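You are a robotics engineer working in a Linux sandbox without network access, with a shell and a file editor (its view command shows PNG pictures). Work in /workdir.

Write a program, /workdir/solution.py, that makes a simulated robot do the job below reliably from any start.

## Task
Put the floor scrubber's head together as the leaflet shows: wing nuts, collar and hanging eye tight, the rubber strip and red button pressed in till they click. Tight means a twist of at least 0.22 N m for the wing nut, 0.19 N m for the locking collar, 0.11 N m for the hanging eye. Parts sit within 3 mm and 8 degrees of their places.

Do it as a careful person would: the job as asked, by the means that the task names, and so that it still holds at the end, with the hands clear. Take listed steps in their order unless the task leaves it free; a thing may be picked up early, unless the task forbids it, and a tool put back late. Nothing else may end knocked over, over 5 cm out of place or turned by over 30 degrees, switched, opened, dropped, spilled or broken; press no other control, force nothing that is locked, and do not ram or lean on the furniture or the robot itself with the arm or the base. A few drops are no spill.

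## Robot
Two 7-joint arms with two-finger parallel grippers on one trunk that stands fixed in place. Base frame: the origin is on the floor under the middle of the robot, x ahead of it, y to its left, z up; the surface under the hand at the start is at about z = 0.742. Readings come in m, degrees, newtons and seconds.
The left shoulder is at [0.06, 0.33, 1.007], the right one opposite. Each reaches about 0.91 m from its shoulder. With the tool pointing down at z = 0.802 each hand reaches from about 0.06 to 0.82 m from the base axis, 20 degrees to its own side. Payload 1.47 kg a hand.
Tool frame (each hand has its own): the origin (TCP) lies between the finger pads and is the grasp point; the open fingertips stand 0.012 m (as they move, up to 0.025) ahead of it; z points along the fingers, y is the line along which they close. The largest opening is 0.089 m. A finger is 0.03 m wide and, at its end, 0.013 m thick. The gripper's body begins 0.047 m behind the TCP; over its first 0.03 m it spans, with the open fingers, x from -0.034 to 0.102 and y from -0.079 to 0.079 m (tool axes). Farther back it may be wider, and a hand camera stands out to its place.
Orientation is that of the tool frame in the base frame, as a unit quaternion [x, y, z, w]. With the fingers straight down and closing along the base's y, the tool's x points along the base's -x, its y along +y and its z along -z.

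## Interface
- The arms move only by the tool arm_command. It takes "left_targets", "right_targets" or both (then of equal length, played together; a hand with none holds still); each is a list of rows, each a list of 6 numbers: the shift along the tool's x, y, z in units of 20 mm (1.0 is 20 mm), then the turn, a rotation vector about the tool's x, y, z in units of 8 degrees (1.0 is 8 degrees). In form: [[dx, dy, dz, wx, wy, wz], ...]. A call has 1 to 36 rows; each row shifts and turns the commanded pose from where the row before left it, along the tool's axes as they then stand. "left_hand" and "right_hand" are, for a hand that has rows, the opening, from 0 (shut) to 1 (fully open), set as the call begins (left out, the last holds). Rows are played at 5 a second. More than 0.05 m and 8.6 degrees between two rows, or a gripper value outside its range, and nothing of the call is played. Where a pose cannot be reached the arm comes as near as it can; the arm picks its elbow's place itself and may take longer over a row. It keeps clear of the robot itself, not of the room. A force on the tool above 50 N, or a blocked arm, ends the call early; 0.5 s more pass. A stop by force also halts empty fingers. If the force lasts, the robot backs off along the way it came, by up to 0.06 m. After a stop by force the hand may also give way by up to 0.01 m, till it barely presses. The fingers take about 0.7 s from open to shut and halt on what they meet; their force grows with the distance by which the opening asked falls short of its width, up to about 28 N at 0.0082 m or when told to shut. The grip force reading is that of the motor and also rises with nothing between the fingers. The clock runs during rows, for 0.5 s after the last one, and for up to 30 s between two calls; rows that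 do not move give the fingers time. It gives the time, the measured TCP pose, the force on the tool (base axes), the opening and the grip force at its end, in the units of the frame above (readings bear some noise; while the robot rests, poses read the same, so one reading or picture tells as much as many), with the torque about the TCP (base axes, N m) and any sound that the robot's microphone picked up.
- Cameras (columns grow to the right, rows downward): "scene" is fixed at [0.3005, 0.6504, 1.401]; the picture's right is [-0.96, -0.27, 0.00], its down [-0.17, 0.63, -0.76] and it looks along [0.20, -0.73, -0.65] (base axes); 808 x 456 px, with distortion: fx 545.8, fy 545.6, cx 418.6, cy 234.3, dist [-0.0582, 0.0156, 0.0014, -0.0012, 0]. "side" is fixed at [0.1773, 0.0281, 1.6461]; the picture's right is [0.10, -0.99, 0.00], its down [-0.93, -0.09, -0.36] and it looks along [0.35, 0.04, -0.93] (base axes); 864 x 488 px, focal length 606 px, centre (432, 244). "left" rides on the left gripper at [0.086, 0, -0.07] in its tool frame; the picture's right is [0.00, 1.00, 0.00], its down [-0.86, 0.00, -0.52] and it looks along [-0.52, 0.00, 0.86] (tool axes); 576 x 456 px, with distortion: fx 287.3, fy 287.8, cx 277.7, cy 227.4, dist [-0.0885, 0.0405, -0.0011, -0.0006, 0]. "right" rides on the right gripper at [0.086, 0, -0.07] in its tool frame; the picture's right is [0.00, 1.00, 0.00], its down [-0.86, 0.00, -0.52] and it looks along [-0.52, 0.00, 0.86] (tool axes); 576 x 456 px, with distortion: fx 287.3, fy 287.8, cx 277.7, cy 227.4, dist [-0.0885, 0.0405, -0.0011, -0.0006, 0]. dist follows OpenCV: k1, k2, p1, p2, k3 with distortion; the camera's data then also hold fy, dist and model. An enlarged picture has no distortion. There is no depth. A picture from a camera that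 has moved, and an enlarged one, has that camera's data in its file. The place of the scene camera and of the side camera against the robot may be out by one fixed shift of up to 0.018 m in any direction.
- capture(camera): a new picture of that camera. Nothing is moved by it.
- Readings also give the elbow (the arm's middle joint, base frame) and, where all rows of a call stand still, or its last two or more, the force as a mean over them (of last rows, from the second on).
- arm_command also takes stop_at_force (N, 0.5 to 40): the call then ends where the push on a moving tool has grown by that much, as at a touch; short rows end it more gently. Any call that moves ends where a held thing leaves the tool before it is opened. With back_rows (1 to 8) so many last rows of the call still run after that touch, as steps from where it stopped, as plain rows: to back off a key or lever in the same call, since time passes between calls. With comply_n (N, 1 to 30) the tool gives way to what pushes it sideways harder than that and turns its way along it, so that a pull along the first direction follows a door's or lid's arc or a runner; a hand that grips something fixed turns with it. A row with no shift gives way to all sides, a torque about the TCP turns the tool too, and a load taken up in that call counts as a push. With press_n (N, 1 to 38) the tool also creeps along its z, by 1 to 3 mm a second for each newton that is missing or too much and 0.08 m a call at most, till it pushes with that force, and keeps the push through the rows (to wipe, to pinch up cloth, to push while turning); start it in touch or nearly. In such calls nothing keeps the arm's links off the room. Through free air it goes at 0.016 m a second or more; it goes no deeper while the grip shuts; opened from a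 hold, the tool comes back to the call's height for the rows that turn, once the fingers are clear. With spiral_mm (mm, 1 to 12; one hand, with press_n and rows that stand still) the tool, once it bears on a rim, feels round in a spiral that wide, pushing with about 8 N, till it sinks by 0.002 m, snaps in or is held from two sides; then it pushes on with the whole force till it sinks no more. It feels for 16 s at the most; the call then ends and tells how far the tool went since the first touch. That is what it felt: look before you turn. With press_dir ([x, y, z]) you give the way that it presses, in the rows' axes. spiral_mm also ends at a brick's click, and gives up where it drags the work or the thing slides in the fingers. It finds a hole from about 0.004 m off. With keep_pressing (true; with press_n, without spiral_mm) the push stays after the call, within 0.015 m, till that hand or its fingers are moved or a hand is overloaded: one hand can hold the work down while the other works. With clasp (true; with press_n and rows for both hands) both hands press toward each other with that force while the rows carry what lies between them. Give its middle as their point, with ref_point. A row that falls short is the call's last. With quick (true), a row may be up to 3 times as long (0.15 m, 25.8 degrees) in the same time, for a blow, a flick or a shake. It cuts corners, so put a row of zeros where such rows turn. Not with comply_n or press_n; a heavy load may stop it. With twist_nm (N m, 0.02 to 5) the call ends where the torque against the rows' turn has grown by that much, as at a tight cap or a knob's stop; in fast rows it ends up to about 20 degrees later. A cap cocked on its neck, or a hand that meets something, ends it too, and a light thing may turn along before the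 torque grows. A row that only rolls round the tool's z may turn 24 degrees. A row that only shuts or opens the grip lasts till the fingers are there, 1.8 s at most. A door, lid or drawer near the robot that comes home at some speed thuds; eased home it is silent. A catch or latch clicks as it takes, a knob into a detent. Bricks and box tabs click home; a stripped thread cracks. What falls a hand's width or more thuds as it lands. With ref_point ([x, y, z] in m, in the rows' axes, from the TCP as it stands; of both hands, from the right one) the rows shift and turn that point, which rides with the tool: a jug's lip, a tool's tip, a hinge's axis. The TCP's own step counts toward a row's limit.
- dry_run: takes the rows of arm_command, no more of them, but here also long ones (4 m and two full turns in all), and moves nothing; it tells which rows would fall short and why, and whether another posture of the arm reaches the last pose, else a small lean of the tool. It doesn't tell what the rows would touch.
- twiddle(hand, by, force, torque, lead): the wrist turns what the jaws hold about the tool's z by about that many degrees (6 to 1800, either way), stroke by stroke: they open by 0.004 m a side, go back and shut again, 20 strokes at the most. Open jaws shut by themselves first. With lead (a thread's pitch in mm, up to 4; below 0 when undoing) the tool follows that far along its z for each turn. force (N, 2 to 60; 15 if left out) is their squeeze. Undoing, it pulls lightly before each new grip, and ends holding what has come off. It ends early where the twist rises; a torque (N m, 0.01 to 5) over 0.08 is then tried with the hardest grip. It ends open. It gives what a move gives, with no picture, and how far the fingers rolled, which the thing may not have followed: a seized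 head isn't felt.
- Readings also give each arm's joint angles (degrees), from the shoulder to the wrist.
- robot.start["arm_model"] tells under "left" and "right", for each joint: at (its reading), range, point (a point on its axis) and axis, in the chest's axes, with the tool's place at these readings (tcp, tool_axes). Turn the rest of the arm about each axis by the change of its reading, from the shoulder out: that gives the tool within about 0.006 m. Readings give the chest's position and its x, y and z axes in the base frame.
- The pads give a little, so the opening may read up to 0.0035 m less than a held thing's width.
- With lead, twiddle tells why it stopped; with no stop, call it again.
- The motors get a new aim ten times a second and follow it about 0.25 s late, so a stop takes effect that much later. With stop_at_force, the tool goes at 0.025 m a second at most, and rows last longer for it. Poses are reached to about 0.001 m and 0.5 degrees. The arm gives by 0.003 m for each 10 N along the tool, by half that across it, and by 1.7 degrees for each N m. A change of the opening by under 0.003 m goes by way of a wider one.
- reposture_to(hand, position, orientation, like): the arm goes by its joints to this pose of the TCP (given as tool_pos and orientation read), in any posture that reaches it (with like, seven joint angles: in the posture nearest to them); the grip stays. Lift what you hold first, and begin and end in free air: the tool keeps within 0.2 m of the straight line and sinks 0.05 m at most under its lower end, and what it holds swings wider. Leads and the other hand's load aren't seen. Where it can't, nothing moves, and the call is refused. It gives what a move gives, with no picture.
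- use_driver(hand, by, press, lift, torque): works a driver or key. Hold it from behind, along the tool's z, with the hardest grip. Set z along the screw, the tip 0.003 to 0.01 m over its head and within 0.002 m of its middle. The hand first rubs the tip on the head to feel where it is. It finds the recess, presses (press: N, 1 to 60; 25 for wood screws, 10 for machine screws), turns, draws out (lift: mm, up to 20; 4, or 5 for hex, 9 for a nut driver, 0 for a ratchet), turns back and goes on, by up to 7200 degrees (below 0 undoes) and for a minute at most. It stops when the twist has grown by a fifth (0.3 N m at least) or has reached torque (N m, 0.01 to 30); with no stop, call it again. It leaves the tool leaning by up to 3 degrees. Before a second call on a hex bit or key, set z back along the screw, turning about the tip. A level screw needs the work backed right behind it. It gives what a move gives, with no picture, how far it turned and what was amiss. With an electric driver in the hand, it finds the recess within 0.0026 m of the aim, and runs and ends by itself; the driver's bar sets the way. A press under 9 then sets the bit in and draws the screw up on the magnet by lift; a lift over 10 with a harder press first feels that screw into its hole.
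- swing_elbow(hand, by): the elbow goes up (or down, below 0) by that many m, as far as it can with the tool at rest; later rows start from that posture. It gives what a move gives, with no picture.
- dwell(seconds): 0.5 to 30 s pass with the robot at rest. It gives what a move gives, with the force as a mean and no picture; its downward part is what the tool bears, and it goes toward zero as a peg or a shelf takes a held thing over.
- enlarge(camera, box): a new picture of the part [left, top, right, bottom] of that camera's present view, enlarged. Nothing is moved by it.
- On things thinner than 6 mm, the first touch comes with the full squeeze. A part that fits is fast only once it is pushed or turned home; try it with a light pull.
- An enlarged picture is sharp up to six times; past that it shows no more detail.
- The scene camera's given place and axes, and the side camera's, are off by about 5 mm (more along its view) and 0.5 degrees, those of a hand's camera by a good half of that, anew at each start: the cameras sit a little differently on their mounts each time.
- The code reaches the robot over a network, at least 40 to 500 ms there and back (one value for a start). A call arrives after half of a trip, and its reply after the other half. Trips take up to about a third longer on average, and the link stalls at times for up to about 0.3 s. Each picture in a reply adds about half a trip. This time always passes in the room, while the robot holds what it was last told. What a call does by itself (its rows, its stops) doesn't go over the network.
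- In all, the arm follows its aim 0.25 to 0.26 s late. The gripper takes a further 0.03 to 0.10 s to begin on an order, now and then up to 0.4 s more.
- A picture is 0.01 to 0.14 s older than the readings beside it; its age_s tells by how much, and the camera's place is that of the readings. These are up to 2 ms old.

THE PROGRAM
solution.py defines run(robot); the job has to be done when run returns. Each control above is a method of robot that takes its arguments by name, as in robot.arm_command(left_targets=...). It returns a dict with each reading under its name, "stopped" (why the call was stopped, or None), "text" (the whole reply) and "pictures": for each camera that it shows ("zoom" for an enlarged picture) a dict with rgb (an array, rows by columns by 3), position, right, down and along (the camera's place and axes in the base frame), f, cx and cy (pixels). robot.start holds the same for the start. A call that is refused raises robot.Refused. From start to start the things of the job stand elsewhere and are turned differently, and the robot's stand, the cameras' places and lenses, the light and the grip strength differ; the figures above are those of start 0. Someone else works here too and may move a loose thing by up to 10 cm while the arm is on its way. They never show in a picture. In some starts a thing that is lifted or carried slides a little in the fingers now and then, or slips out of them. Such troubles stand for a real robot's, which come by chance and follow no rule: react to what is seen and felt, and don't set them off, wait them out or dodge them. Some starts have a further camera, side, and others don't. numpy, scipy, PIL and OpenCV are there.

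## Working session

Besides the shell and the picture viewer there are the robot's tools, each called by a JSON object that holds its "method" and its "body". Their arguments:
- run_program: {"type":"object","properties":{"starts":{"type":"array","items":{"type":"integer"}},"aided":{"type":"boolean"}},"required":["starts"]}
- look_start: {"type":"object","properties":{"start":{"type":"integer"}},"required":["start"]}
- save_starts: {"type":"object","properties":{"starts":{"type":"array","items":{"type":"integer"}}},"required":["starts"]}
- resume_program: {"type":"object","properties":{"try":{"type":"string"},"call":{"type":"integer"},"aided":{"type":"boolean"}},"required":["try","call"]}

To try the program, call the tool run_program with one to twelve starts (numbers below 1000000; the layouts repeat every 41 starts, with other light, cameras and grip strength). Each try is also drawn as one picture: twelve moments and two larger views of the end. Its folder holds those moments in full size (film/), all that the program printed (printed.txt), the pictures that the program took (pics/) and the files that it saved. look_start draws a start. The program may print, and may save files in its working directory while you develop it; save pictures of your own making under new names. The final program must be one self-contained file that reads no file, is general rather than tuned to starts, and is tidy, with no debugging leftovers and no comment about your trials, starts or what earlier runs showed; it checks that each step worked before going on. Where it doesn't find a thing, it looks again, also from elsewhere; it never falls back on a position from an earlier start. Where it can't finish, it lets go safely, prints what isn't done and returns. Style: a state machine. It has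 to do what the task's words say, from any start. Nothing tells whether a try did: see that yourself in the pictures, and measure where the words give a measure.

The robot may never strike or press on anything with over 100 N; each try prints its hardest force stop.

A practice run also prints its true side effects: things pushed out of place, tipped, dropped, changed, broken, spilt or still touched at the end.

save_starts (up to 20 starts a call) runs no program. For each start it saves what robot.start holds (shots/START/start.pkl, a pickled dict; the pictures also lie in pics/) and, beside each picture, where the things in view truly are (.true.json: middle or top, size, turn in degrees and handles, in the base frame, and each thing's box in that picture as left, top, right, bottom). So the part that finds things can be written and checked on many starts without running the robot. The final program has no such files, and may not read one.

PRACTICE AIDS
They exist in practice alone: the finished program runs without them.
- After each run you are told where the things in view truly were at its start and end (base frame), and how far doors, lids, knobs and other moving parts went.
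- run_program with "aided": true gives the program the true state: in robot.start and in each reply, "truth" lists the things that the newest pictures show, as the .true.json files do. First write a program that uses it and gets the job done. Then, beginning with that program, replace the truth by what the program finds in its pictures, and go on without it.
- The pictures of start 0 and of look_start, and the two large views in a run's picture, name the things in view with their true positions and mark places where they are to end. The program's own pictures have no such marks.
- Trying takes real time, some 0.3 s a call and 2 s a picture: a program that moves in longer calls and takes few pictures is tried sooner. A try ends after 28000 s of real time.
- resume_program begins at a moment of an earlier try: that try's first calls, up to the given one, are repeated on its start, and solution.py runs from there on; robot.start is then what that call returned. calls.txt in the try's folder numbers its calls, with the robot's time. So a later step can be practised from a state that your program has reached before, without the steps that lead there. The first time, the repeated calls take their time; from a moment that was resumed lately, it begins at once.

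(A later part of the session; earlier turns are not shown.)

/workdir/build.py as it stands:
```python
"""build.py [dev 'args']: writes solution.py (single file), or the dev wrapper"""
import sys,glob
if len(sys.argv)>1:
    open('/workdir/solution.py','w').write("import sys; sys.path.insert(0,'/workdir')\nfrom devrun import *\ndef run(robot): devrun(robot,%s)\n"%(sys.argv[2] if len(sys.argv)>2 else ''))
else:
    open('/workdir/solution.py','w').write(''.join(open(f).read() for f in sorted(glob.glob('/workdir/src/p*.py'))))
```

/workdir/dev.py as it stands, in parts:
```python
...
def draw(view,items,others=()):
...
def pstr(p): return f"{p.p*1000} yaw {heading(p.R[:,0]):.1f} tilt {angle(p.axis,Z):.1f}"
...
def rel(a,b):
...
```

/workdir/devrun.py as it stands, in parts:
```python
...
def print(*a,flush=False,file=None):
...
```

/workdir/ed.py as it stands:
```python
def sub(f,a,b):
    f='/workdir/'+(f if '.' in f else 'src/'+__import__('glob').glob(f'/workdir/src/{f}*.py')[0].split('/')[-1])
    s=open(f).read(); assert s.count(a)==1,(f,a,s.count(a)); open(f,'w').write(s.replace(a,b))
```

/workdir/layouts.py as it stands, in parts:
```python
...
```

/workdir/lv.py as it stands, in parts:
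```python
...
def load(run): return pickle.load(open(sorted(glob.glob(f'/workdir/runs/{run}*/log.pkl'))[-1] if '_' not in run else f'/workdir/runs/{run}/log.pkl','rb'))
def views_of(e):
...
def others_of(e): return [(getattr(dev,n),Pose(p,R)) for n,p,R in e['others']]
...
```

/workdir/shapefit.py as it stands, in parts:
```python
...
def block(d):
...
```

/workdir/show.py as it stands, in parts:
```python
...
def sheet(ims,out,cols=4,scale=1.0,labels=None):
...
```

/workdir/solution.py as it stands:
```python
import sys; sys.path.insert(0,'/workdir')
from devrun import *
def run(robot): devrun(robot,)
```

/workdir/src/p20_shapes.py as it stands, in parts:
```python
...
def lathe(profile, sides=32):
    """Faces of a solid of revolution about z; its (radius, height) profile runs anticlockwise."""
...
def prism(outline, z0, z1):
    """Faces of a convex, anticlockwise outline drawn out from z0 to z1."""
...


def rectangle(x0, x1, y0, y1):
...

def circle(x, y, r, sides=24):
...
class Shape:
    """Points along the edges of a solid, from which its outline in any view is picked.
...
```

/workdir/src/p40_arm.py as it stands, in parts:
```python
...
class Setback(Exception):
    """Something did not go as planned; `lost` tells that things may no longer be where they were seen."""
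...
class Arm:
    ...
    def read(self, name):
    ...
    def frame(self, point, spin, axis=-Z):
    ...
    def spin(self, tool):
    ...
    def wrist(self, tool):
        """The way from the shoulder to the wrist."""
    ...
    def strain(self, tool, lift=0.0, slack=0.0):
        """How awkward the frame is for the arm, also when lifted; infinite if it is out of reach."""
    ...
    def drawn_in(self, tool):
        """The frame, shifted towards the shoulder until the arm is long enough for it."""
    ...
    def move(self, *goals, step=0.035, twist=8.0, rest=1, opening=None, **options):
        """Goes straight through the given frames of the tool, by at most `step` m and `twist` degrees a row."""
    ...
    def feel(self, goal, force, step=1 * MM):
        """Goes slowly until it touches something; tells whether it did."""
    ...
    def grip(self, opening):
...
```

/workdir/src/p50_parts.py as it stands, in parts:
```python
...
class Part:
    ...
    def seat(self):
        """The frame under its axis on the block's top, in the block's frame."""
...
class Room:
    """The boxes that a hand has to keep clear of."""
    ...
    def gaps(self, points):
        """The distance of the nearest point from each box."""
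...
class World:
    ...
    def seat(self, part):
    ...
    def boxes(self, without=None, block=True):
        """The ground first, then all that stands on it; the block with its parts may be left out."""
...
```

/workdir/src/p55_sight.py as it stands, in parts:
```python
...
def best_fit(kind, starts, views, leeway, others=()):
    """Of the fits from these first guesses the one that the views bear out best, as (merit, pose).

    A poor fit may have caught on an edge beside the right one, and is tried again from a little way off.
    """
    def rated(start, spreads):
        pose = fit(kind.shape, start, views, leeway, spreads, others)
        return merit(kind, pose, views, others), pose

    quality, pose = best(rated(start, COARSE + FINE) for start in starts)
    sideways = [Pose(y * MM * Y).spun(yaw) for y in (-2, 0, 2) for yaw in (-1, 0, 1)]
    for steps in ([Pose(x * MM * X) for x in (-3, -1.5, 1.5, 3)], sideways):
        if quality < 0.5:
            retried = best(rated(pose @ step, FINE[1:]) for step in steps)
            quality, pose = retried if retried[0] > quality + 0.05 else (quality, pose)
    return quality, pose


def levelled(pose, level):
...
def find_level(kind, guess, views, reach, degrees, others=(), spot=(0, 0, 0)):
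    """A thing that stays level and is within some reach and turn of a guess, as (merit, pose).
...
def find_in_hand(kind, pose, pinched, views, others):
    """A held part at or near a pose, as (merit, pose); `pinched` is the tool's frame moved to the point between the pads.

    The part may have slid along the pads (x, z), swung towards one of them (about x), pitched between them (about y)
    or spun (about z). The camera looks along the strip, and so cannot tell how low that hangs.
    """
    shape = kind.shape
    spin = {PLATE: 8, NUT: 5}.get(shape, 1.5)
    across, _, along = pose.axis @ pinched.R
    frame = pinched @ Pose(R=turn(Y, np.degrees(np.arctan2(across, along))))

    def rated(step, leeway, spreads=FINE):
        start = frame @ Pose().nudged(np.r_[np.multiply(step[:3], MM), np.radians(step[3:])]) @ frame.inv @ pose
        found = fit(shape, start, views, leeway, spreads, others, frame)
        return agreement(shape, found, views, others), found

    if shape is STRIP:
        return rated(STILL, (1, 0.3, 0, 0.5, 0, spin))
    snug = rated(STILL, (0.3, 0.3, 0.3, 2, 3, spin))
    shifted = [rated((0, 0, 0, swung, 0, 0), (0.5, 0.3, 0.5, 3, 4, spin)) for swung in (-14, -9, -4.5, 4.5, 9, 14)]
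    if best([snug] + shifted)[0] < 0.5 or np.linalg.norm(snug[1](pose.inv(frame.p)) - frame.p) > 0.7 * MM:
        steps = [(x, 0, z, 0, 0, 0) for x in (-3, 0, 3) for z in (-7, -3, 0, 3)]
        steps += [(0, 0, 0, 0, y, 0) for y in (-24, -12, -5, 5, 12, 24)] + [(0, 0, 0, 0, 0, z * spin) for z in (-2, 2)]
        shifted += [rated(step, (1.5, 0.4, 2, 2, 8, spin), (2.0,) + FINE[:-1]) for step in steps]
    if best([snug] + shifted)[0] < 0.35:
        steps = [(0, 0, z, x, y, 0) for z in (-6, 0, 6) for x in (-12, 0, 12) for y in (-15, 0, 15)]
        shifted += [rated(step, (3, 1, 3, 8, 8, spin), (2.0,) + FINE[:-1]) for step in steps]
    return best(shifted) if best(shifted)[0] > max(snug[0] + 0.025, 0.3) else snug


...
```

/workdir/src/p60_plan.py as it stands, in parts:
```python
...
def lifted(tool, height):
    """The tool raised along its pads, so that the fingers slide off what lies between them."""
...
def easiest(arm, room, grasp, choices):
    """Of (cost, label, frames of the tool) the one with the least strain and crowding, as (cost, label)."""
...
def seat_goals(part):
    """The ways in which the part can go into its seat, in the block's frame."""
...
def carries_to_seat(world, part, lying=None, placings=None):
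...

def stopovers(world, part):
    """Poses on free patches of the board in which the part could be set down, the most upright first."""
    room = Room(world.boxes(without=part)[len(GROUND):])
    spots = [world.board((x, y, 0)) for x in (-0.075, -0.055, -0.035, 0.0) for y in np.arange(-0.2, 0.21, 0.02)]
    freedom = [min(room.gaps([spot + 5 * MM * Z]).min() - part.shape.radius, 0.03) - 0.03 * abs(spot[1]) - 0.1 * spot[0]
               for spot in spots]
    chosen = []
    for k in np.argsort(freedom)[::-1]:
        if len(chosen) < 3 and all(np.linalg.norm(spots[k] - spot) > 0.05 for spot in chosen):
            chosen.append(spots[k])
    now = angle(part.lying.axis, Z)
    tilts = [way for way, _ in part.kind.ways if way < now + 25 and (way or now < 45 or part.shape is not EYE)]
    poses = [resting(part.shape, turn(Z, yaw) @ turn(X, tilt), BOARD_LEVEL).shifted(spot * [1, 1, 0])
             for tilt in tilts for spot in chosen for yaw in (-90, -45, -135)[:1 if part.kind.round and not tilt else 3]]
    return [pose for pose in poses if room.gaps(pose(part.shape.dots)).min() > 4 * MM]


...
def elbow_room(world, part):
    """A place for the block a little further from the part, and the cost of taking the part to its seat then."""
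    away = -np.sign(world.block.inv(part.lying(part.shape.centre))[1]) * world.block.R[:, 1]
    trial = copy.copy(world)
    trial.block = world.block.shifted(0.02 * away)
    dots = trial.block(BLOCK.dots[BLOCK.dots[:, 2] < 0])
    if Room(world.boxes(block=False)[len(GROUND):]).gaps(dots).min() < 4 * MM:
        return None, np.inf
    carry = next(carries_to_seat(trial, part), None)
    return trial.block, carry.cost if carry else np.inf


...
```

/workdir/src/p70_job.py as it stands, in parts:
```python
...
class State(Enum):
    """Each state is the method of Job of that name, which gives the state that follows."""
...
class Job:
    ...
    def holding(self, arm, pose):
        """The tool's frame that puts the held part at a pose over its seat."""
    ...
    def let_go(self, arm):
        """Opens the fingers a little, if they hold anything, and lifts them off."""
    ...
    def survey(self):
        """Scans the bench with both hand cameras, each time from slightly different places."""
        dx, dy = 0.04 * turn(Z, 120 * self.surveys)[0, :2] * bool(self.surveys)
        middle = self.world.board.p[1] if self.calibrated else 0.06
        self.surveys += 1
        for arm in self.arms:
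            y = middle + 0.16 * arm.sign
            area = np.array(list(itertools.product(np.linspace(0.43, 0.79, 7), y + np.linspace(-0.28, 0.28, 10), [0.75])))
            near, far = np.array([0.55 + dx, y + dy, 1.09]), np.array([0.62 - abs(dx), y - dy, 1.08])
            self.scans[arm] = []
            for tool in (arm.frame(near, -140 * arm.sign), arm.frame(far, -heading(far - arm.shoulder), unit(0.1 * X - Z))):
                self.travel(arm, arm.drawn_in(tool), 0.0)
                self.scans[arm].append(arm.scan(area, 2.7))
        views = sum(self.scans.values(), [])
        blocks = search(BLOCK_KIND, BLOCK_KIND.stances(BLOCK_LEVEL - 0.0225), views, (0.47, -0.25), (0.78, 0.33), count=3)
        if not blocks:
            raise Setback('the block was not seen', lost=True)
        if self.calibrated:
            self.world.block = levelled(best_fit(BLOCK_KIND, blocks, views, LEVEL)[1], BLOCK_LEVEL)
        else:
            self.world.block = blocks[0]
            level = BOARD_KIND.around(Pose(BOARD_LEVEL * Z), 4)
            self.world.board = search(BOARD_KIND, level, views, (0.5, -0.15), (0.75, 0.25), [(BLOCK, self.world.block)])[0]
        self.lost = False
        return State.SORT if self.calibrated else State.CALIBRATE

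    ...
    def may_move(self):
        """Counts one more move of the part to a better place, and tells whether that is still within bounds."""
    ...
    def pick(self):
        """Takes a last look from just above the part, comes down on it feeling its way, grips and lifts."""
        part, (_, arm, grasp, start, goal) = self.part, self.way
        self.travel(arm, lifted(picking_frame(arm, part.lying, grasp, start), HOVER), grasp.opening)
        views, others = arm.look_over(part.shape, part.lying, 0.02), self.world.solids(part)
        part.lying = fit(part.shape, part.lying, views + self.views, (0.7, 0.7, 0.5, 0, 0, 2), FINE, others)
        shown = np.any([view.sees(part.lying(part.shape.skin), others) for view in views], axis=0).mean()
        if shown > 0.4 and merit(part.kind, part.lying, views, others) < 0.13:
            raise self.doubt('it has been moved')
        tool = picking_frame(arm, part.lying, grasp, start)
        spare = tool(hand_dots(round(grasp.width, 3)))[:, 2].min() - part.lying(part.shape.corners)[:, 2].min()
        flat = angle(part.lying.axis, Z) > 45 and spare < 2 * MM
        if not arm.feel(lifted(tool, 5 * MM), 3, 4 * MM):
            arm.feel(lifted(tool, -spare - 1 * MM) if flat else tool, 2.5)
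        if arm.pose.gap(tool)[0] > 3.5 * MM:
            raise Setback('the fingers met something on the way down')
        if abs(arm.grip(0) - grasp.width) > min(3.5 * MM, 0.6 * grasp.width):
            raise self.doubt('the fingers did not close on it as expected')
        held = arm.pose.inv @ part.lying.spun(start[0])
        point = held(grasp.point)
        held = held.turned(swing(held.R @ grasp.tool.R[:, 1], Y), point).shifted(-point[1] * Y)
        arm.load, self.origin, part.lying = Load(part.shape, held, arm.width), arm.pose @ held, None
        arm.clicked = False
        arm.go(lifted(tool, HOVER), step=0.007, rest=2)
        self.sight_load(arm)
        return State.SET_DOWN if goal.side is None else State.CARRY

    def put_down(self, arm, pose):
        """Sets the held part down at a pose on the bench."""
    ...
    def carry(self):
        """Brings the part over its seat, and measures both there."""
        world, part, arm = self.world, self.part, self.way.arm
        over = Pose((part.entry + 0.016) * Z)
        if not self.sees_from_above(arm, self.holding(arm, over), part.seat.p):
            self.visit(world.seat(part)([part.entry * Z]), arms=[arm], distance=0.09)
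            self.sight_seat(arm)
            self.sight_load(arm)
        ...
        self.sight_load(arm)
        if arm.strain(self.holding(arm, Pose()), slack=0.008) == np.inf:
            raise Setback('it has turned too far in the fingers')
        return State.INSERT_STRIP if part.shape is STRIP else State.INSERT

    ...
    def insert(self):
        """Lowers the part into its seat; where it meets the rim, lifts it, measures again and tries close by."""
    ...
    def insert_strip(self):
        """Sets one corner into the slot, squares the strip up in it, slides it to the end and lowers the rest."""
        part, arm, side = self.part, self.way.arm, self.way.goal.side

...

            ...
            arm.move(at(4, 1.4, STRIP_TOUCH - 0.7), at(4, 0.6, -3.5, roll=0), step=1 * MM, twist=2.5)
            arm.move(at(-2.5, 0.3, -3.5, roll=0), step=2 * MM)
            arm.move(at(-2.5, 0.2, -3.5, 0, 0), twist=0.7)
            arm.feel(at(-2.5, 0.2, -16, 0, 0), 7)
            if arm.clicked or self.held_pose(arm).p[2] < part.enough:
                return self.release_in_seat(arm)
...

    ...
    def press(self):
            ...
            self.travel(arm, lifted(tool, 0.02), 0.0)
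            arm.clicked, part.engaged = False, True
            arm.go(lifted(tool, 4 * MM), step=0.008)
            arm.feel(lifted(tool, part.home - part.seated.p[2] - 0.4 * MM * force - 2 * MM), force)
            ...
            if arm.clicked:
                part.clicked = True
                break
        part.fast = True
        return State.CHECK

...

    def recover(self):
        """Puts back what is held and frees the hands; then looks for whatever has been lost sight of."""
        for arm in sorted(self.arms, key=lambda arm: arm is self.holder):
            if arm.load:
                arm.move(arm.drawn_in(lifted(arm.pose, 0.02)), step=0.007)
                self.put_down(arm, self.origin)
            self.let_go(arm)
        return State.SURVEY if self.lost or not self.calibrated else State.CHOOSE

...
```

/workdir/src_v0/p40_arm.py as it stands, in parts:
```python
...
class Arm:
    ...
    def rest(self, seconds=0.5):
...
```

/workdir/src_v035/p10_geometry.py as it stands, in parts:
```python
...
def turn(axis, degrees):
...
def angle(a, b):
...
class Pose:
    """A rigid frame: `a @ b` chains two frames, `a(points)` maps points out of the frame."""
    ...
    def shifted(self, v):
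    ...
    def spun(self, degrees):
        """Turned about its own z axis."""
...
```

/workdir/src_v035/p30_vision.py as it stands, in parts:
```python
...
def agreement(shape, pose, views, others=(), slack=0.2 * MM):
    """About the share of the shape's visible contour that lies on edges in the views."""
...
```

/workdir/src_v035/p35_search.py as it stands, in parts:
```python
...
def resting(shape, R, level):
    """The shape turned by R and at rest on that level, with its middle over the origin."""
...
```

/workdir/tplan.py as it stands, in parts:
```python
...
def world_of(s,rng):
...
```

```bash
cd /workdir; cp -r src src_v036; cat > /tmp/e1.py <<'EOF'
import sys; sys.path.insert(0,'/workdir')
from ed import sub
# A: the block keeps its way round
sub('p70',"""        if self.calibrated:
            self.world.block = levelled(best_fit(BLOCK_KIND, blocks, views, LEVEL)[1], BLOCK_LEVEL)
""","""        if self.calibrated:
            before = self.world.block
            blocks = [before] + [block.spun(180 * (block.R[:, 0] @ before.R[:, 0] < 0)) for block in blocks]
            self.world.block = levelled(best_fit(BLOCK_KIND, blocks, views, LEVEL)[1], BLOCK_LEVEL)
""")
# F: wider retries along the length
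sub('p55',"""    for steps in ([Pose(x * MM * X) for x in (-3, -1.5, 1.5, 3)], sideways):""",
"""    for steps in ([Pose(x * MM * X) for x in np.arange(-9, 9.1, 1.5) if x], sideways):""")
# E: spins in the hand
sub('p55',"""        steps += [(0, 0, 0, 0, y, 0) for y in (-24, -12, -5, 5, 12, 24)] + [(0, 0, 0, 0, 0, z * spin) for z in (-2, 2)]
""","""        steps += [(0, 0, 0, 0, y, 0) for y in (-24, -12, -5, 5, 12, 24)]
        steps += [(0, 0, z, 0, 0, spun * spin) for spun in np.linspace(-3, 3, 16) for z in (0, 6) if spin > 2]
""")
# D: the strip keeps pushing on the slot's end
sub('p70','''        """Sets one corner into the slot, squares the strip up in it, slides it to the end and lowers the rest."""''',
'''        """Sets one corner into the slot, squares the strip up, and lowers the rest while pushing it against the end."""''')
sub('p70',"""            arm.move(at(-2.5, 0.3, -3.5, roll=0), step=2 * MM)
            arm.move(at(-2.5, 0.2, -3.5, 0, 0), twist=0.7)
            arm.feel(at(-2.5, 0.2, -16, 0, 0), 7)
""","""            arm.move(at(-1.5, 0.3, -3.5, roll=0), step=2 * MM)
            arm.move(at(-3, 0.2, -3.5, 1.5, 0), at(-4.5, 0.2, -3.5, 0, 0), twist=0.6)
            arm.feel(at(-5, 0.2, -16, 0, 0), 7)
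""")
# B, C
sub('p60',"""def stopovers(world, part):
    \"\"\"Poses on free patches of the board in which the part could be set down, the most upright first.\"\"\"
    room = Room(world.boxes(without=part)[len(GROUND):])
    spots =""","""def best_goal(world, part, way):
    \"\"\"The way's goal, or a much easier one, now that the part sits in the fingers as it does.\"\"\"
    arm, held = way.arm, way.arm.load.pose
    choices = [(4 * (goal is not way.goal), goal, [world.block @ pose @ held.inv for pose in goal.passes])
               for goal in [way.goal] + seat_goals(part)]
    return easiest(arm, Room(world.boxes(without=part)), way.grasp, choices)[1] or way.goal


def free_poses(world, part, attitudes):
    \"\"\"Poses in which the part, turned in one of these ways, rests on a free patch of the board.\"\"\"
    room = Room(world.boxes(without=part)[len(GROUND):])
    spots =""")
sub('p60',"""    now = angle(part.lying.axis, Z)
    tilts = [way for way, _ in part.kind.ways if way < now + 25 and (way or now < 45 or part.shape is not EYE)]
    poses = [resting(part.shape, turn(Z, yaw) @ turn(X, tilt), BOARD_LEVEL).shifted(spot * [1, 1, 0])
             for tilt in tilts for spot in chosen for yaw in (-90, -45, -135)[:1 if part.kind.round and not tilt else 3]]
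    return [pose for pose in poses if room.gaps(pose(part.shape.dots)).min() > 4 * MM]
""","""    poses = [resting(part.shape, R, BOARD_LEVEL).shifted(spot * [1, 1, 0]) for spot in chosen for R in attitudes]
    return [pose for pose in poses if room.gaps(pose(part.shape.dots)).min() > 4 * MM]


def stopovers(world, part):
    \"\"\"Poses in which the part could be set down, the most upright first.\"\"\"
    now = angle(part.lying.axis, Z)
    return [pose for tilt, _ in part.kind.ways if tilt < now + 25 and (tilt or now < 45 or part.shape is not EYE)
            for pose in free_poses(world, part, [turn(Z, yaw) @ turn(X, tilt) for yaw in
                                                 (-90, -45, -135)[:1 if part.kind.round and not tilt else 3]])]


def put_back(world, part, way, origin):
    \"\"\"Where to set the held part down: where it lay, else on a free patch, as it lay or else as it hangs.\"\"\"
    held = way.arm.load.pose
    poses = [(0, origin)] + [(cost, pose) for cost, R in ((5 + 20 * (part.shape is STRIP), origin.R), (30, DOWNWARD @ held.R))
                             for pose in free_poses(world, part, [turn(Z, yaw) @ R for yaw in range(0, 360, 30)])]
    choices = [(cost, pose, [lifted(pose @ held.inv, 2 * MM)]) for cost, pose in poses]
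    return easiest(way.arm, Room(world.boxes(without=part)), way.grasp, choices)[1] or origin
""")
sub('p60',"""    if Room(world.boxes(block=False)[len(GROUND):]).gaps(dots).min() < 4 * MM:
""","""    if part.lying.p[2] > BOARD_LEVEL + 0.03 or Room(world.boxes(block=False)[len(GROUND):]).gaps(dots).min() < 4 * MM:
""")
sub('p70',"""        world, part, arm = self.world, self.part, self.way.arm
        over = Pose((part.entry + 0.016) * Z)
""","""        world, part, arm = self.world, self.part, self.way.arm
        self.way = self.way._replace(goal=best_goal(world, part, self.way))
        over = Pose((part.entry + 0.016) * Z)
""")
sub('p70',"""        if arm.strain(self.holding(arm, Pose()), slack=0.008) == np.inf:
""","""        if best_goal(world, part, self.way) is not self.way.goal and self.may_move():
            return State.CARRY
        if arm.strain(self.holding(arm, Pose()), 0.015, slack=0.006) == np.inf:
""")
sub('p70',"""        for arm in sorted(self.arms, key=lambda arm: arm is self.holder):
            if arm.load:
                arm.move(arm.drawn_in(lifted(arm.pose, 0.02)), step=0.007)
                self.put_down(arm, self.origin)
            self.let_go(arm)
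        return State.SURVEY""","""        self.empty_hands()
        return State.SURVEY""")
sub('p70',"""    def recover(self):
        \"\"\"Puts back what is held and frees the hands; then looks for whatever has been lost sight of.\"\"\"
""","""    def empty_hands(self):
        for arm in sorted(self.arms, key=lambda arm: arm is self.holder):
            if arm.load:
                arm.move(arm.drawn_in(lifted(arm.pose, 0.02)), step=0.007)
                self.put_down(arm, put_back(self.world, self.part, self.way, self.origin))
            self.let_go(arm)

    def recover(self):
        \"\"\"Puts back what is held and frees the hands; then looks for whatever has been lost sight of.\"\"\"
""")
sub('p70',"""        for arm in sorted(self.arms, key=lambda arm: arm is self.holder):
            if arm.load:
                arm.move(arm.pose.shifted((BOARD_LEVEL - arm.pose.p[2]) * Z), step=3 * MM, stop_at_force=3)
            self.let_go(arm)
        for arm in self.arms:
""","""        try:
            self.empty_hands()
        except Setback:
            for arm in self.arms:
                if arm.load:
                    arm.move(arm.pose.shifted((BOARD_LEVEL - arm.pose.p[2]) * Z), step=2 * MM, stop_at_force=2)
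                self.let_go(arm)
        for arm in self.arms:
""")
# G
sub('p70',"""            arm.clicked, part.engaged = False, True
""","""            arm.clicked = False
""")
sub('p70',"""                part.clicked = True
                break
        part.fast = True
""","""                part.clicked = True
                break
        part.fast, part.engaged = True, part.clicked or not part.engaged
""")
EOF
python /tmp/e1.py; grep -n "engaged" src/*.py
```

```text
src/p50_parts.py:60:    its pose on the block once it is in. It is `engaged` once turning or pressing has begun, and `fast` when that is over.
src/p50_parts.py:73:        self.engaged = self.clicked = self.fast = self.done = False
src/p55_sight.py:192:    if quality < 0.4 and not part.engaged and part.shape is not STRIP:
src/p70_job.py:372:        part.clicked = part.fast = part.engaged = arm.clicked and bool(part.pressed_at)
src/p70_job.py:431:            if not part.engaged:
src/p70_job.py:433:            raise Setback('it does not sit in its seat', lost=part.engaged)
src/p70_job.py:439:            if not part.engaged:
src/p70_job.py:464:        part.engaged, turns, twists = True, 0.0, []
src/p70_job.py:519:        part.fast, part.engaged = True, part.clicked or not part.engaged
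```

```bash
cd /workdir; export OMP_NUM_THREADS=1 OPENBLAS_NUM_THREADS=1; python - <<'EOF'
from ed import sub
sub('p70','''        """Presses on the part with shut fingers, harder each time, until it clicks."""''','''        """Presses on the part with shut fingers until it clicks; after two rounds in vain it may be taken out again."""''')
EOF
cat > /tmp/t33.py <<'EOF'
import sys; sys.path.insert(0,'/workdir')
from tplan import *
from lv import *
W=world_of(20,np.random.default_rng(0)); L=load('036_start61'); 
W.block=Pose(*L[77]['pose'])
for p in W.parts[:5]: p.lying=None; p.seated=p.seat@Pose(p.home*Z)
part=W.parts[5]; part.lying=Pose(*L[75]['pose']); origin=part.lying
way=next(carries_to_seat(W,part)); arm=way.arm; print(arm.side,way.cost,pstr(way.goal.pose))
part.lying=None
for k in (76,78,80):
    e=L[k]; tool=Pose(*e['views'][0]['tool']); arm.load=Load(EYE,tool.inv@Pose(*e['pose']),.0254)
    g=way.goal
    T=W.block@g.pose@arm.load.pose.inv; print(k,'stretch',[np.linalg.norm(arm.wrist(T)+h*Z) for h in (0,.005,.015)],arm.strain(T,.015,.006),arm.spin(T))
    t=time.time(); g=best_goal(W,part,way); T=W.block@g.pose@arm.load.pose.inv; print(pstr(g.pose),arm.strain(T,HOVER),arm.spin(T),time.time()-t)
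    t=time.time(); p=put_back(W,part,way,origin); print('back',pstr(p),arm.strain(p@arm.load.pose.inv,HOVER),time.time()-t)
for run,ids in (('036_start61',(11,13,15,29)),('036_start62',(11,13))):
    L=load(run)
    for k in ids:
        e=L[k]; t=time.time(); pin=Pose(*e['pinched']); g=Pose(*e['guess'])
        q,p=find_in_hand(PLATE_KIND,g,pin,views_of(e),others_of(e)); print(run,k,'%.2f'%q,rel(pin,p@g.inv@pin),'%.1fs'%(time.time()-t))
L=load('036_start62'); e=L[88]; t=time.time(); g=Pose(*e['guess'])
q,p=find_level(BLOCK_KIND,g,views_of(e),.012,4,others_of(e),np.array([0,.021,.006])); print(q,rel(g,p),time.time()-t)
EOF
python /tmp/t33.py
```

```text
left 1.1498320309582089 [-118.   -7.    0.] yaw 90.0 tilt 0.0
76 stretch [np.float64(0.5654901667316583), np.float64(0.5662036743714873), np.float64(0.5677601124373939)] 9.606770929093678e-06 -82.04456631855601
[-118.   -7.    0.] yaw 90.0 tilt 0.0 9.606770929093678e-06 -82.04456631855601 0.012870550155639648
back [593.47 -86.66 743.26] yaw 17.2 tilt 0.0 0.1773667334226543 0.045701026916503906
78 stretch [np.float64(0.6390056633702564), np.float64(0.6397088691978335), np.float64(0.6412299403120457)] 2.591760555990912 -81.42513031017737
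[-118.   -7.    0.] yaw 165.0 tilt 0.0 0.11796413726816746 -6.701094410196504 0.014412403106689453
back [600.  45. 744.] yaw 77.2 tilt 0.0 0.11796413726816779 0.06273531913757324
80 stretch [np.float64(0.6538114261507177), np.float64(0.6544995428722742), np.float64(0.6559879518173919)] inf -81.02892104994545
[-118.   -7.    0.] yaw 180.0 tilt 0.0 0.1569483014820341 8.529663305846213 0.01988697052001953
back [600.  45. 744.] yaw 77.2 tilt 0.0 0.15694830148203442 0.06510329246520996
036_start61 11 0.47 d[-0.82 -0.11  6.51] r[0.94 1.29 0.19] 11.2s
036_start61 13 0.41 d[ 0.57 -0.02 -0.57] r[-0.17 -0.4   5.92] 10.5s
036_start61 15 0.42 d[-1.44  0.43  1.6 ] r[-1.54  0.58  7.08] 8.5s
036_start61 29 0.44 d[-5.24 -0.1   4.41] r[0.96 0.8  1.94] 10.6s
036_start62 11 0.47 d[-0.08  0.27 -0.55] r[0.29 0.4  0.35] 10.4s
036_start62 13 0.46 d[ 2.31 -0.47 -2.49] r[ 0.21 -3.78  0.61] 9.3s
0.4108036943097732 d[4.32 0.69 0.  ] r[0.  0.  0.1] 5.587153911590576
```

```bash
cd /workdir; grep -H "slipped\|turned between" runs/0*/printed.txt | cut -c1-160; ls runs | wc -l; grep -l "put together\|Not done" runs/0*/printed.txt | wc -l; cat runs/0*/printed.txt | grep -v '^ \|^\[' | grep ', [a-z_]*: ' | sed 's/^[^,]*, //' | sort | uniq -c | sort -rn | head -40
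```

```text
runs/028_start21/printed.txt:wing nut, carry: the part slipped out of the fingers
runs/031_start29/printed.txt:wing nut, set_down: the part slipped out of the fingers
runs/031_start29/printed.txt:wing nut, set_down: the part slipped out of the fingers
runs/032_start1/printed.txt:wing nut, pick: the part slipped out of the fingers
runs/032_start1/printed.txt:wing nut, pick: the part slipped out of the fingers
runs/032_start29/printed.txt:wing nut, pick: the part turned between the fingers
runs/033_start13/printed.txt:rubber strip, pick: the part slipped out of the fingers
runs/035_start22/printed.txt:collet, pick: the part turned between the fingers
runs/035_start24/printed.txt:wing nut, pick: the part slipped out of the fingers
92
58
     38 look: it is not where it was seen
     15 plan: no hand can take it as it lies
     15 pick: the fingers did not close on it as expected
     10 screw: the hand could not turn back
     10 look: the right hand did not get there: it fell short
      9 recover: the left hand fell short
      8 pick: it has been moved
      8 carry: the left hand has no clear way
      6 check: the block is not where it was
      6 carry: the block is not where it was
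      6 calibrate: the views of the block do not agree
      5 pick: the fingers met something on the way down
      4 screw: the fingers did not close on it as expected
      4 pick: the part slipped out of the fingers
      4 look: it was not seen
      3 insert: it does not go in
      2 set_down: the part slipped out of the fingers
      2 screw: the block is not where it was
      2 pick: the part turned between the fingers
      2 insert_strip: the left hand fell short
      2 insert: the left hand fell short
      2 check: it is not fully home
      1 screw: something is in the way beside the block
      1 recover: the left hand has no clear way
      1 nudge: no hand can get at it as it lies
      1 look: the left hand fell short
      1 insert_strip: it does not go in
      1 check: the right hand fell short
      1 check: the right hand did not get there: it fell short
      1 check: it does not sit in its seat
      1 carry: the part slipped out of the fingers
      1 calibrate: the left hand fell short
```

```bash
cd /workdir; python - <<'EOF'
from ed import sub
sub('p70',"""            raise Setback('the fingers met something on the way down')
        if abs(arm.grip(0) - grasp.width)""","""            raise Setback('the fingers met something on the way down', lost=True)
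        if abs(arm.grip(0) - grasp.width)""")
sub('p55',"""        return agreement(shape, found, views, others), found
""","""        rise = (frame.p - found(pose.inv(frame.p))) @ frame.axis
        return agreement(shape, found, views, others) - 0.012 * max(rise / MM, 0), found
""")
sub('p55',"""    or spun (about z). The camera looks along the strip, and so cannot tell how low that hangs.
""","""    or spun (about z); it is less likely to have risen than sunk.
    The camera looks along the strip, and so cannot tell how low that hangs.
""")
EOF
python build.py; cp solution.py /tmp/s.py; python build.py dev; awk 'length>120' /tmp/s.py | wc -l; awk 'length>125' /tmp/s.py | wc -l; python -m pyflakes /tmp/s.py 2>&1 | head; python - <<'EOF'
import ast,re
s=open('/tmp/s.py').read(); t=ast.parse(s)
names=set()
for n in ast.walk(t):
    if isinstance(n,(ast.FunctionDef,ast.ClassDef)): names.add(n.name)
    if isinstance(n,ast.Name) and isinstance(n.ctx,ast.Store): names.add(n.id)
    if isinstance(n,ast.Attribute) and isinstance(n.ctx,ast.Store): names.add(n.attr)
print([n for n in names if len(re.findall(r'\b'+n+r'\b',s))<2])
EOF
export OMP_NUM_THREADS=1 OPENBLAS_NUM_THREADS=1; python /tmp/t33.py | tail -7
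```

```text
32
3
python3.13: No module named pyflakes
['__call__', '__matmul__']
036_start61 11 0.39 d[-0.82 -0.11  6.51] r[0.94 1.29 0.19] 8.1s
036_start61 13 0.41 d[ 0.57 -0.02 -0.57] r[-0.17 -0.4   5.92] 10.0s
036_start61 15 0.40 d[-1.44  0.43  1.6 ] r[-1.54  0.58  7.08] 11.6s
036_start61 29 0.36 d[-0.05  0.   -0.2 ] r[ 0.59 -0.08 -0.14] 12.4s
036_start62 11 0.47 d[-0.08  0.27 -0.55] r[0.29 0.4  0.35] 10.0s
036_start62 13 0.46 d[ 2.31 -0.47 -2.49] r[ 0.21 -3.78  0.61] 10.5s
0.4108036943097732 d[4.32 0.69 0.  ] r[0.  0.  0.1] 6.06805682182312
```

```bash
cd /workdir; python - <<'EOF'
from ed import sub
sub('p55',"""found(pose.inv(frame.p))) @ frame.axis""","""found(pose.inv(frame.p))) @ pinched.axis""")
EOF
export OMP_NUM_THREADS=1 OPENBLAS_NUM_THREADS=1; python /tmp/t33.py | tail -7
```

```text
036_start61 11 0.47 d[-0.82 -0.11  6.51] r[0.94 1.29 0.19] 11.5s
036_start61 13 0.40 d[ 0.57 -0.02 -0.57] r[-0.17 -0.4   5.92] 13.3s
036_start61 15 0.42 d[-1.44  0.43  1.6 ] r[-1.54  0.58  7.08] 13.1s
036_start61 29 0.44 d[-5.24 -0.1   4.41] r[0.96 0.8  1.94] 11.2s
036_start62 11 0.46 d[0.62 0.26 0.  ] r[ 0.28 -0.42  0.29] 10.8s
036_start62 13 0.43 d[ 2.31 -0.47 -2.49] r[ 0.21 -3.78  0.61] 11.9s
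0.4108036943097732 d[4.32 0.69 0.  ] r[0.  0.  0.1] 6.95656418800354
```

```bash
cd /workdir; export OMP_NUM_THREADS=1 OPENBLAS_NUM_THREADS=1; cat > /tmp/t34.py <<'EOF'
import sys; sys.path.insert(0,'/workdir')
from lv import *
L=load('036_start62'); ims=[]
for k in (11,13):
    e=L[k]; V=views_of(e); g=Pose(*e['guess']); O=others_of(e)
    p=fit(PLATE,g,V,(.3,.3,.3,2,3,8),FINE,O,Pose(*e['pinched'])); pin=Pose(*e['pinched'])
    print(k,rel(pin,p@g.inv@pin),[agreement(PLATE,p,[v],O) for v in V],[agreement(PLATE,Pose(*e['pose']),[v],O) for v in V])
    for v in V:
        v.rgb=np.uint8(255*(v.rgb/255)**.6); ims.append(draw(v,[(PLATE,p)],O))
sheet(ims,'v/a.png',2,1.2,['']*4)
EOF
python /tmp/t34.py
```

```text
11 d[ 0.19 -0.1   0.13] r[-0.42 -0.36  0.29] [0.463657154509106, 0.27054530573605046] [0.5353483523586973, 0.3275791557557184]
13 d[ 0.08  0.04 -0.13] r[ 0.07  0.09 -0.09] [0.4570523990607473, 0.29407608424672904] [0.5094018795090668, 0.35017781235988116]
```

View /workdir/v/a.png

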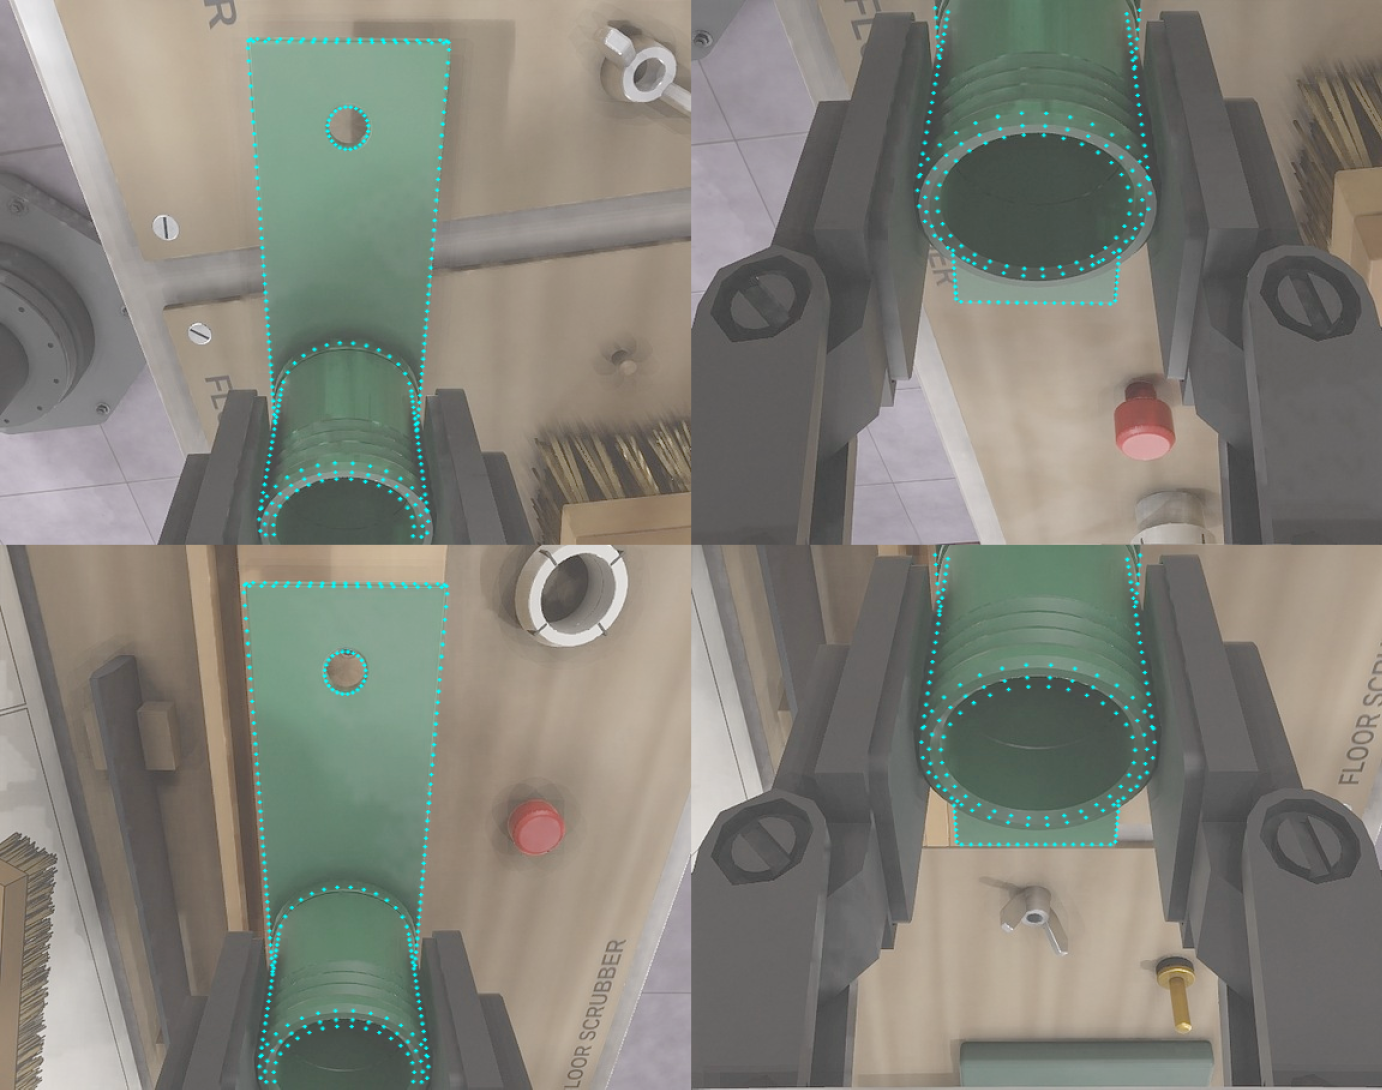

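```bash
cd /workdir; export OMP_NUM_THREADS=1 OPENBLAS_NUM_THREADS=1; cat > /tmp/t35.py <<'EOF'
import sys; sys.path.insert(0,'/workdir')
from lv import *
E=[]
for s in (49,50,57,60,111,62):
    L=load(f'036_start{s}')
    for tag in ('hand','part','seated'):
        e=next(e for e in L if e['shape']=='PLATE' and e['tag']==tag); E.append((tag,views_of(e),Pose(*e['pose']),others_of(e)))
def mk(ri,ro,h,ch=0):
    prof=[(ro,4.9)]+([(ro,h-ch),(ro-ch,h)] if ch else [(ro,h)])+[(ri,h),(ri,4.9)]
    return Shape(prism(rectangle(-73.9,73.9,-16.9,16.9),0,4.9)+lathe(prof),2.0,[(circle(x,0,3.7),4.9) for x in(-60,60)])
def score(S):
    r={}
    for tag,V,p,O in E:
        p=fit(S,p,V,(1,1,1,1,1,1),FINE,O); r.setdefault(tag,[]).append(agreement(S,p,V,O))
    return ' '.join(f'{k} {np.mean(v):.3f}' for k,v in r.items())
for a in eval(sys.argv[1]): print(a,score(mk(*a)),flush=True)
EOF
python /tmp/t35.py "[(12.4,15,43.6,1.05),(12.9,15,43.6),(13.4,15,43.6),(13.4,15,44)]" & python /tmp/t35.py "[(13,14.6,44),(13.4,15,43),(13,15,44.5),(13.4,14.6,44.5)]"; wait
```

```text
(13, 14.6, 44) hand 0.438 part 0.397 seated 0.407
(12.4, 15, 43.6, 1.05) hand 0.469 part 0.439 seated 0.429
(12.9, 15, 43.6) hand 0.461 part 0.436 seated 0.447
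(13.4, 15, 43) hand 0.427 part 0.410 seated 0.404
(13.4, 15, 43.6) hand 0.507 part 0.455 seated 0.437
(13, 15, 44.5) hand 0.491 part 0.444 seated 0.468
(13.4, 15, 44) hand 0.520 part 0.466 seated 0.461
(13.4, 14.6, 44.5) hand 0.463 part 0.426 seated 0.443
```

```bash
cd /workdir; export OMP_NUM_THREADS=1 OPENBLAS_NUM_THREADS=1; python /tmp/t35.py "[(13.4,15,44.5),(13.4,15,45),(13.7,15,44),(13.7,15,44.5),(13.4,15,45.5)]" & python /tmp/t35.py "[(13.4,15.3,44),(13.4,15.3,44.5),(13.4,15.3,45),(13.7,15.3,44.5),(13.1,15,45)]"; wait
```

```text
(13.4, 15.3, 44) hand 0.493 part 0.475 seated 0.490
(13.4, 15, 44.5) hand 0.519 part 0.466 seated 0.484
(13.4, 15, 45) hand 0.504 part 0.456 seated 0.490
(13.4, 15.3, 44.5) hand 0.485 part 0.482 seated 0.510
(13.7, 15, 44) hand 0.568 part 0.493 seated 0.487
(13.4, 15.3, 45) hand 0.473 part 0.472 seated 0.498
(13.7, 15, 44.5) hand 0.558 part 0.483 seated 0.493
(13.7, 15.3, 44.5) hand 0.518 part 0.476 seated 0.498
(13.4, 15, 45.5) hand 0.481 part 0.435 seated 0.463
(13.1, 15, 45) hand 0.480 part 0.439 seated 0.474
```

```bash
cd /workdir; export OMP_NUM_THREADS=1 OPENBLAS_NUM_THREADS=1; python /tmp/t35.py "[(13.9,15,44),(13.9,15,43.6),(13.7,15,43.6),(14.1,15,44)]" & python /tmp/t35.py "[(13.8,15.15,44),(13.6,15.15,44),(13.8,14.85,44),(13.9,15.3,44)]"; wait
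```

```text
(13.8, 15.15, 44) hand 0.569 part 0.496 seated 0.503
(13.9, 15, 44) hand 0.545 part 0.477 seated 0.487
(13.6, 15.15, 44) hand 0.549 part 0.498 seated 0.486
(13.9, 15, 43.6) hand 0.522 part 0.472 seated 0.473
(13.8, 14.85, 44) hand 0.521 part 0.456 seated 0.462
(13.7, 15, 43.6) hand 0.532 part 0.487 seated 0.471
(13.9, 15.3, 44) hand 0.537 part 0.462 seated 0.485
(14.1, 15, 44) hand 0.493 part 0.432 seated 0.440
```

```bash
cd /workdir; python - <<'EOF'
from ed import sub
sub('p20',"lathe([(15, 4.9), (15, 42.6), (13.9, 43.6), (12.4, 43.6), (12.4, 4.9)])","lathe([(15.1, 4.9), (15.1, 44), (13.75, 44), (13.75, 4.9)])")
EOF
export OMP_NUM_THREADS=1 OPENBLAS_NUM_THREADS=1; python /tmp/t33.py | tail -7; python build.py dev; cat solution.py
```

```text
036_start61 11 0.57 d[-0.34 -0.1   6.39] r[0.85 0.22 0.15] 9.7s
036_start61 13 0.53 d[ 0.7  -0.    0.18] r[-0.25 -0.9   5.84] 11.6s
036_start61 15 0.55 d[-1.32  0.45  2.26] r[-1.6   0.14  7.06] 11.9s
036_start61 29 0.53 d[-5.08 -0.07  4.94] r[0.91 0.4  1.95] 13.9s
036_start62 11 0.60 d[ 0.07  0.28 -0.25] r[ 0.3  -0.02  0.34] 1.4s
036_start62 13 0.57 d[0.34 0.03 0.08] r[-0.06 -0.61 -0.05] 1.8s
0.4108036943097732 d[4.32 0.69 0.  ] r[0.  0.  0.1] 8.594716787338257
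import sys; sys.path.insert(0,'/workdir')
from devrun import *
def run(robot): devrun(robot,)
```

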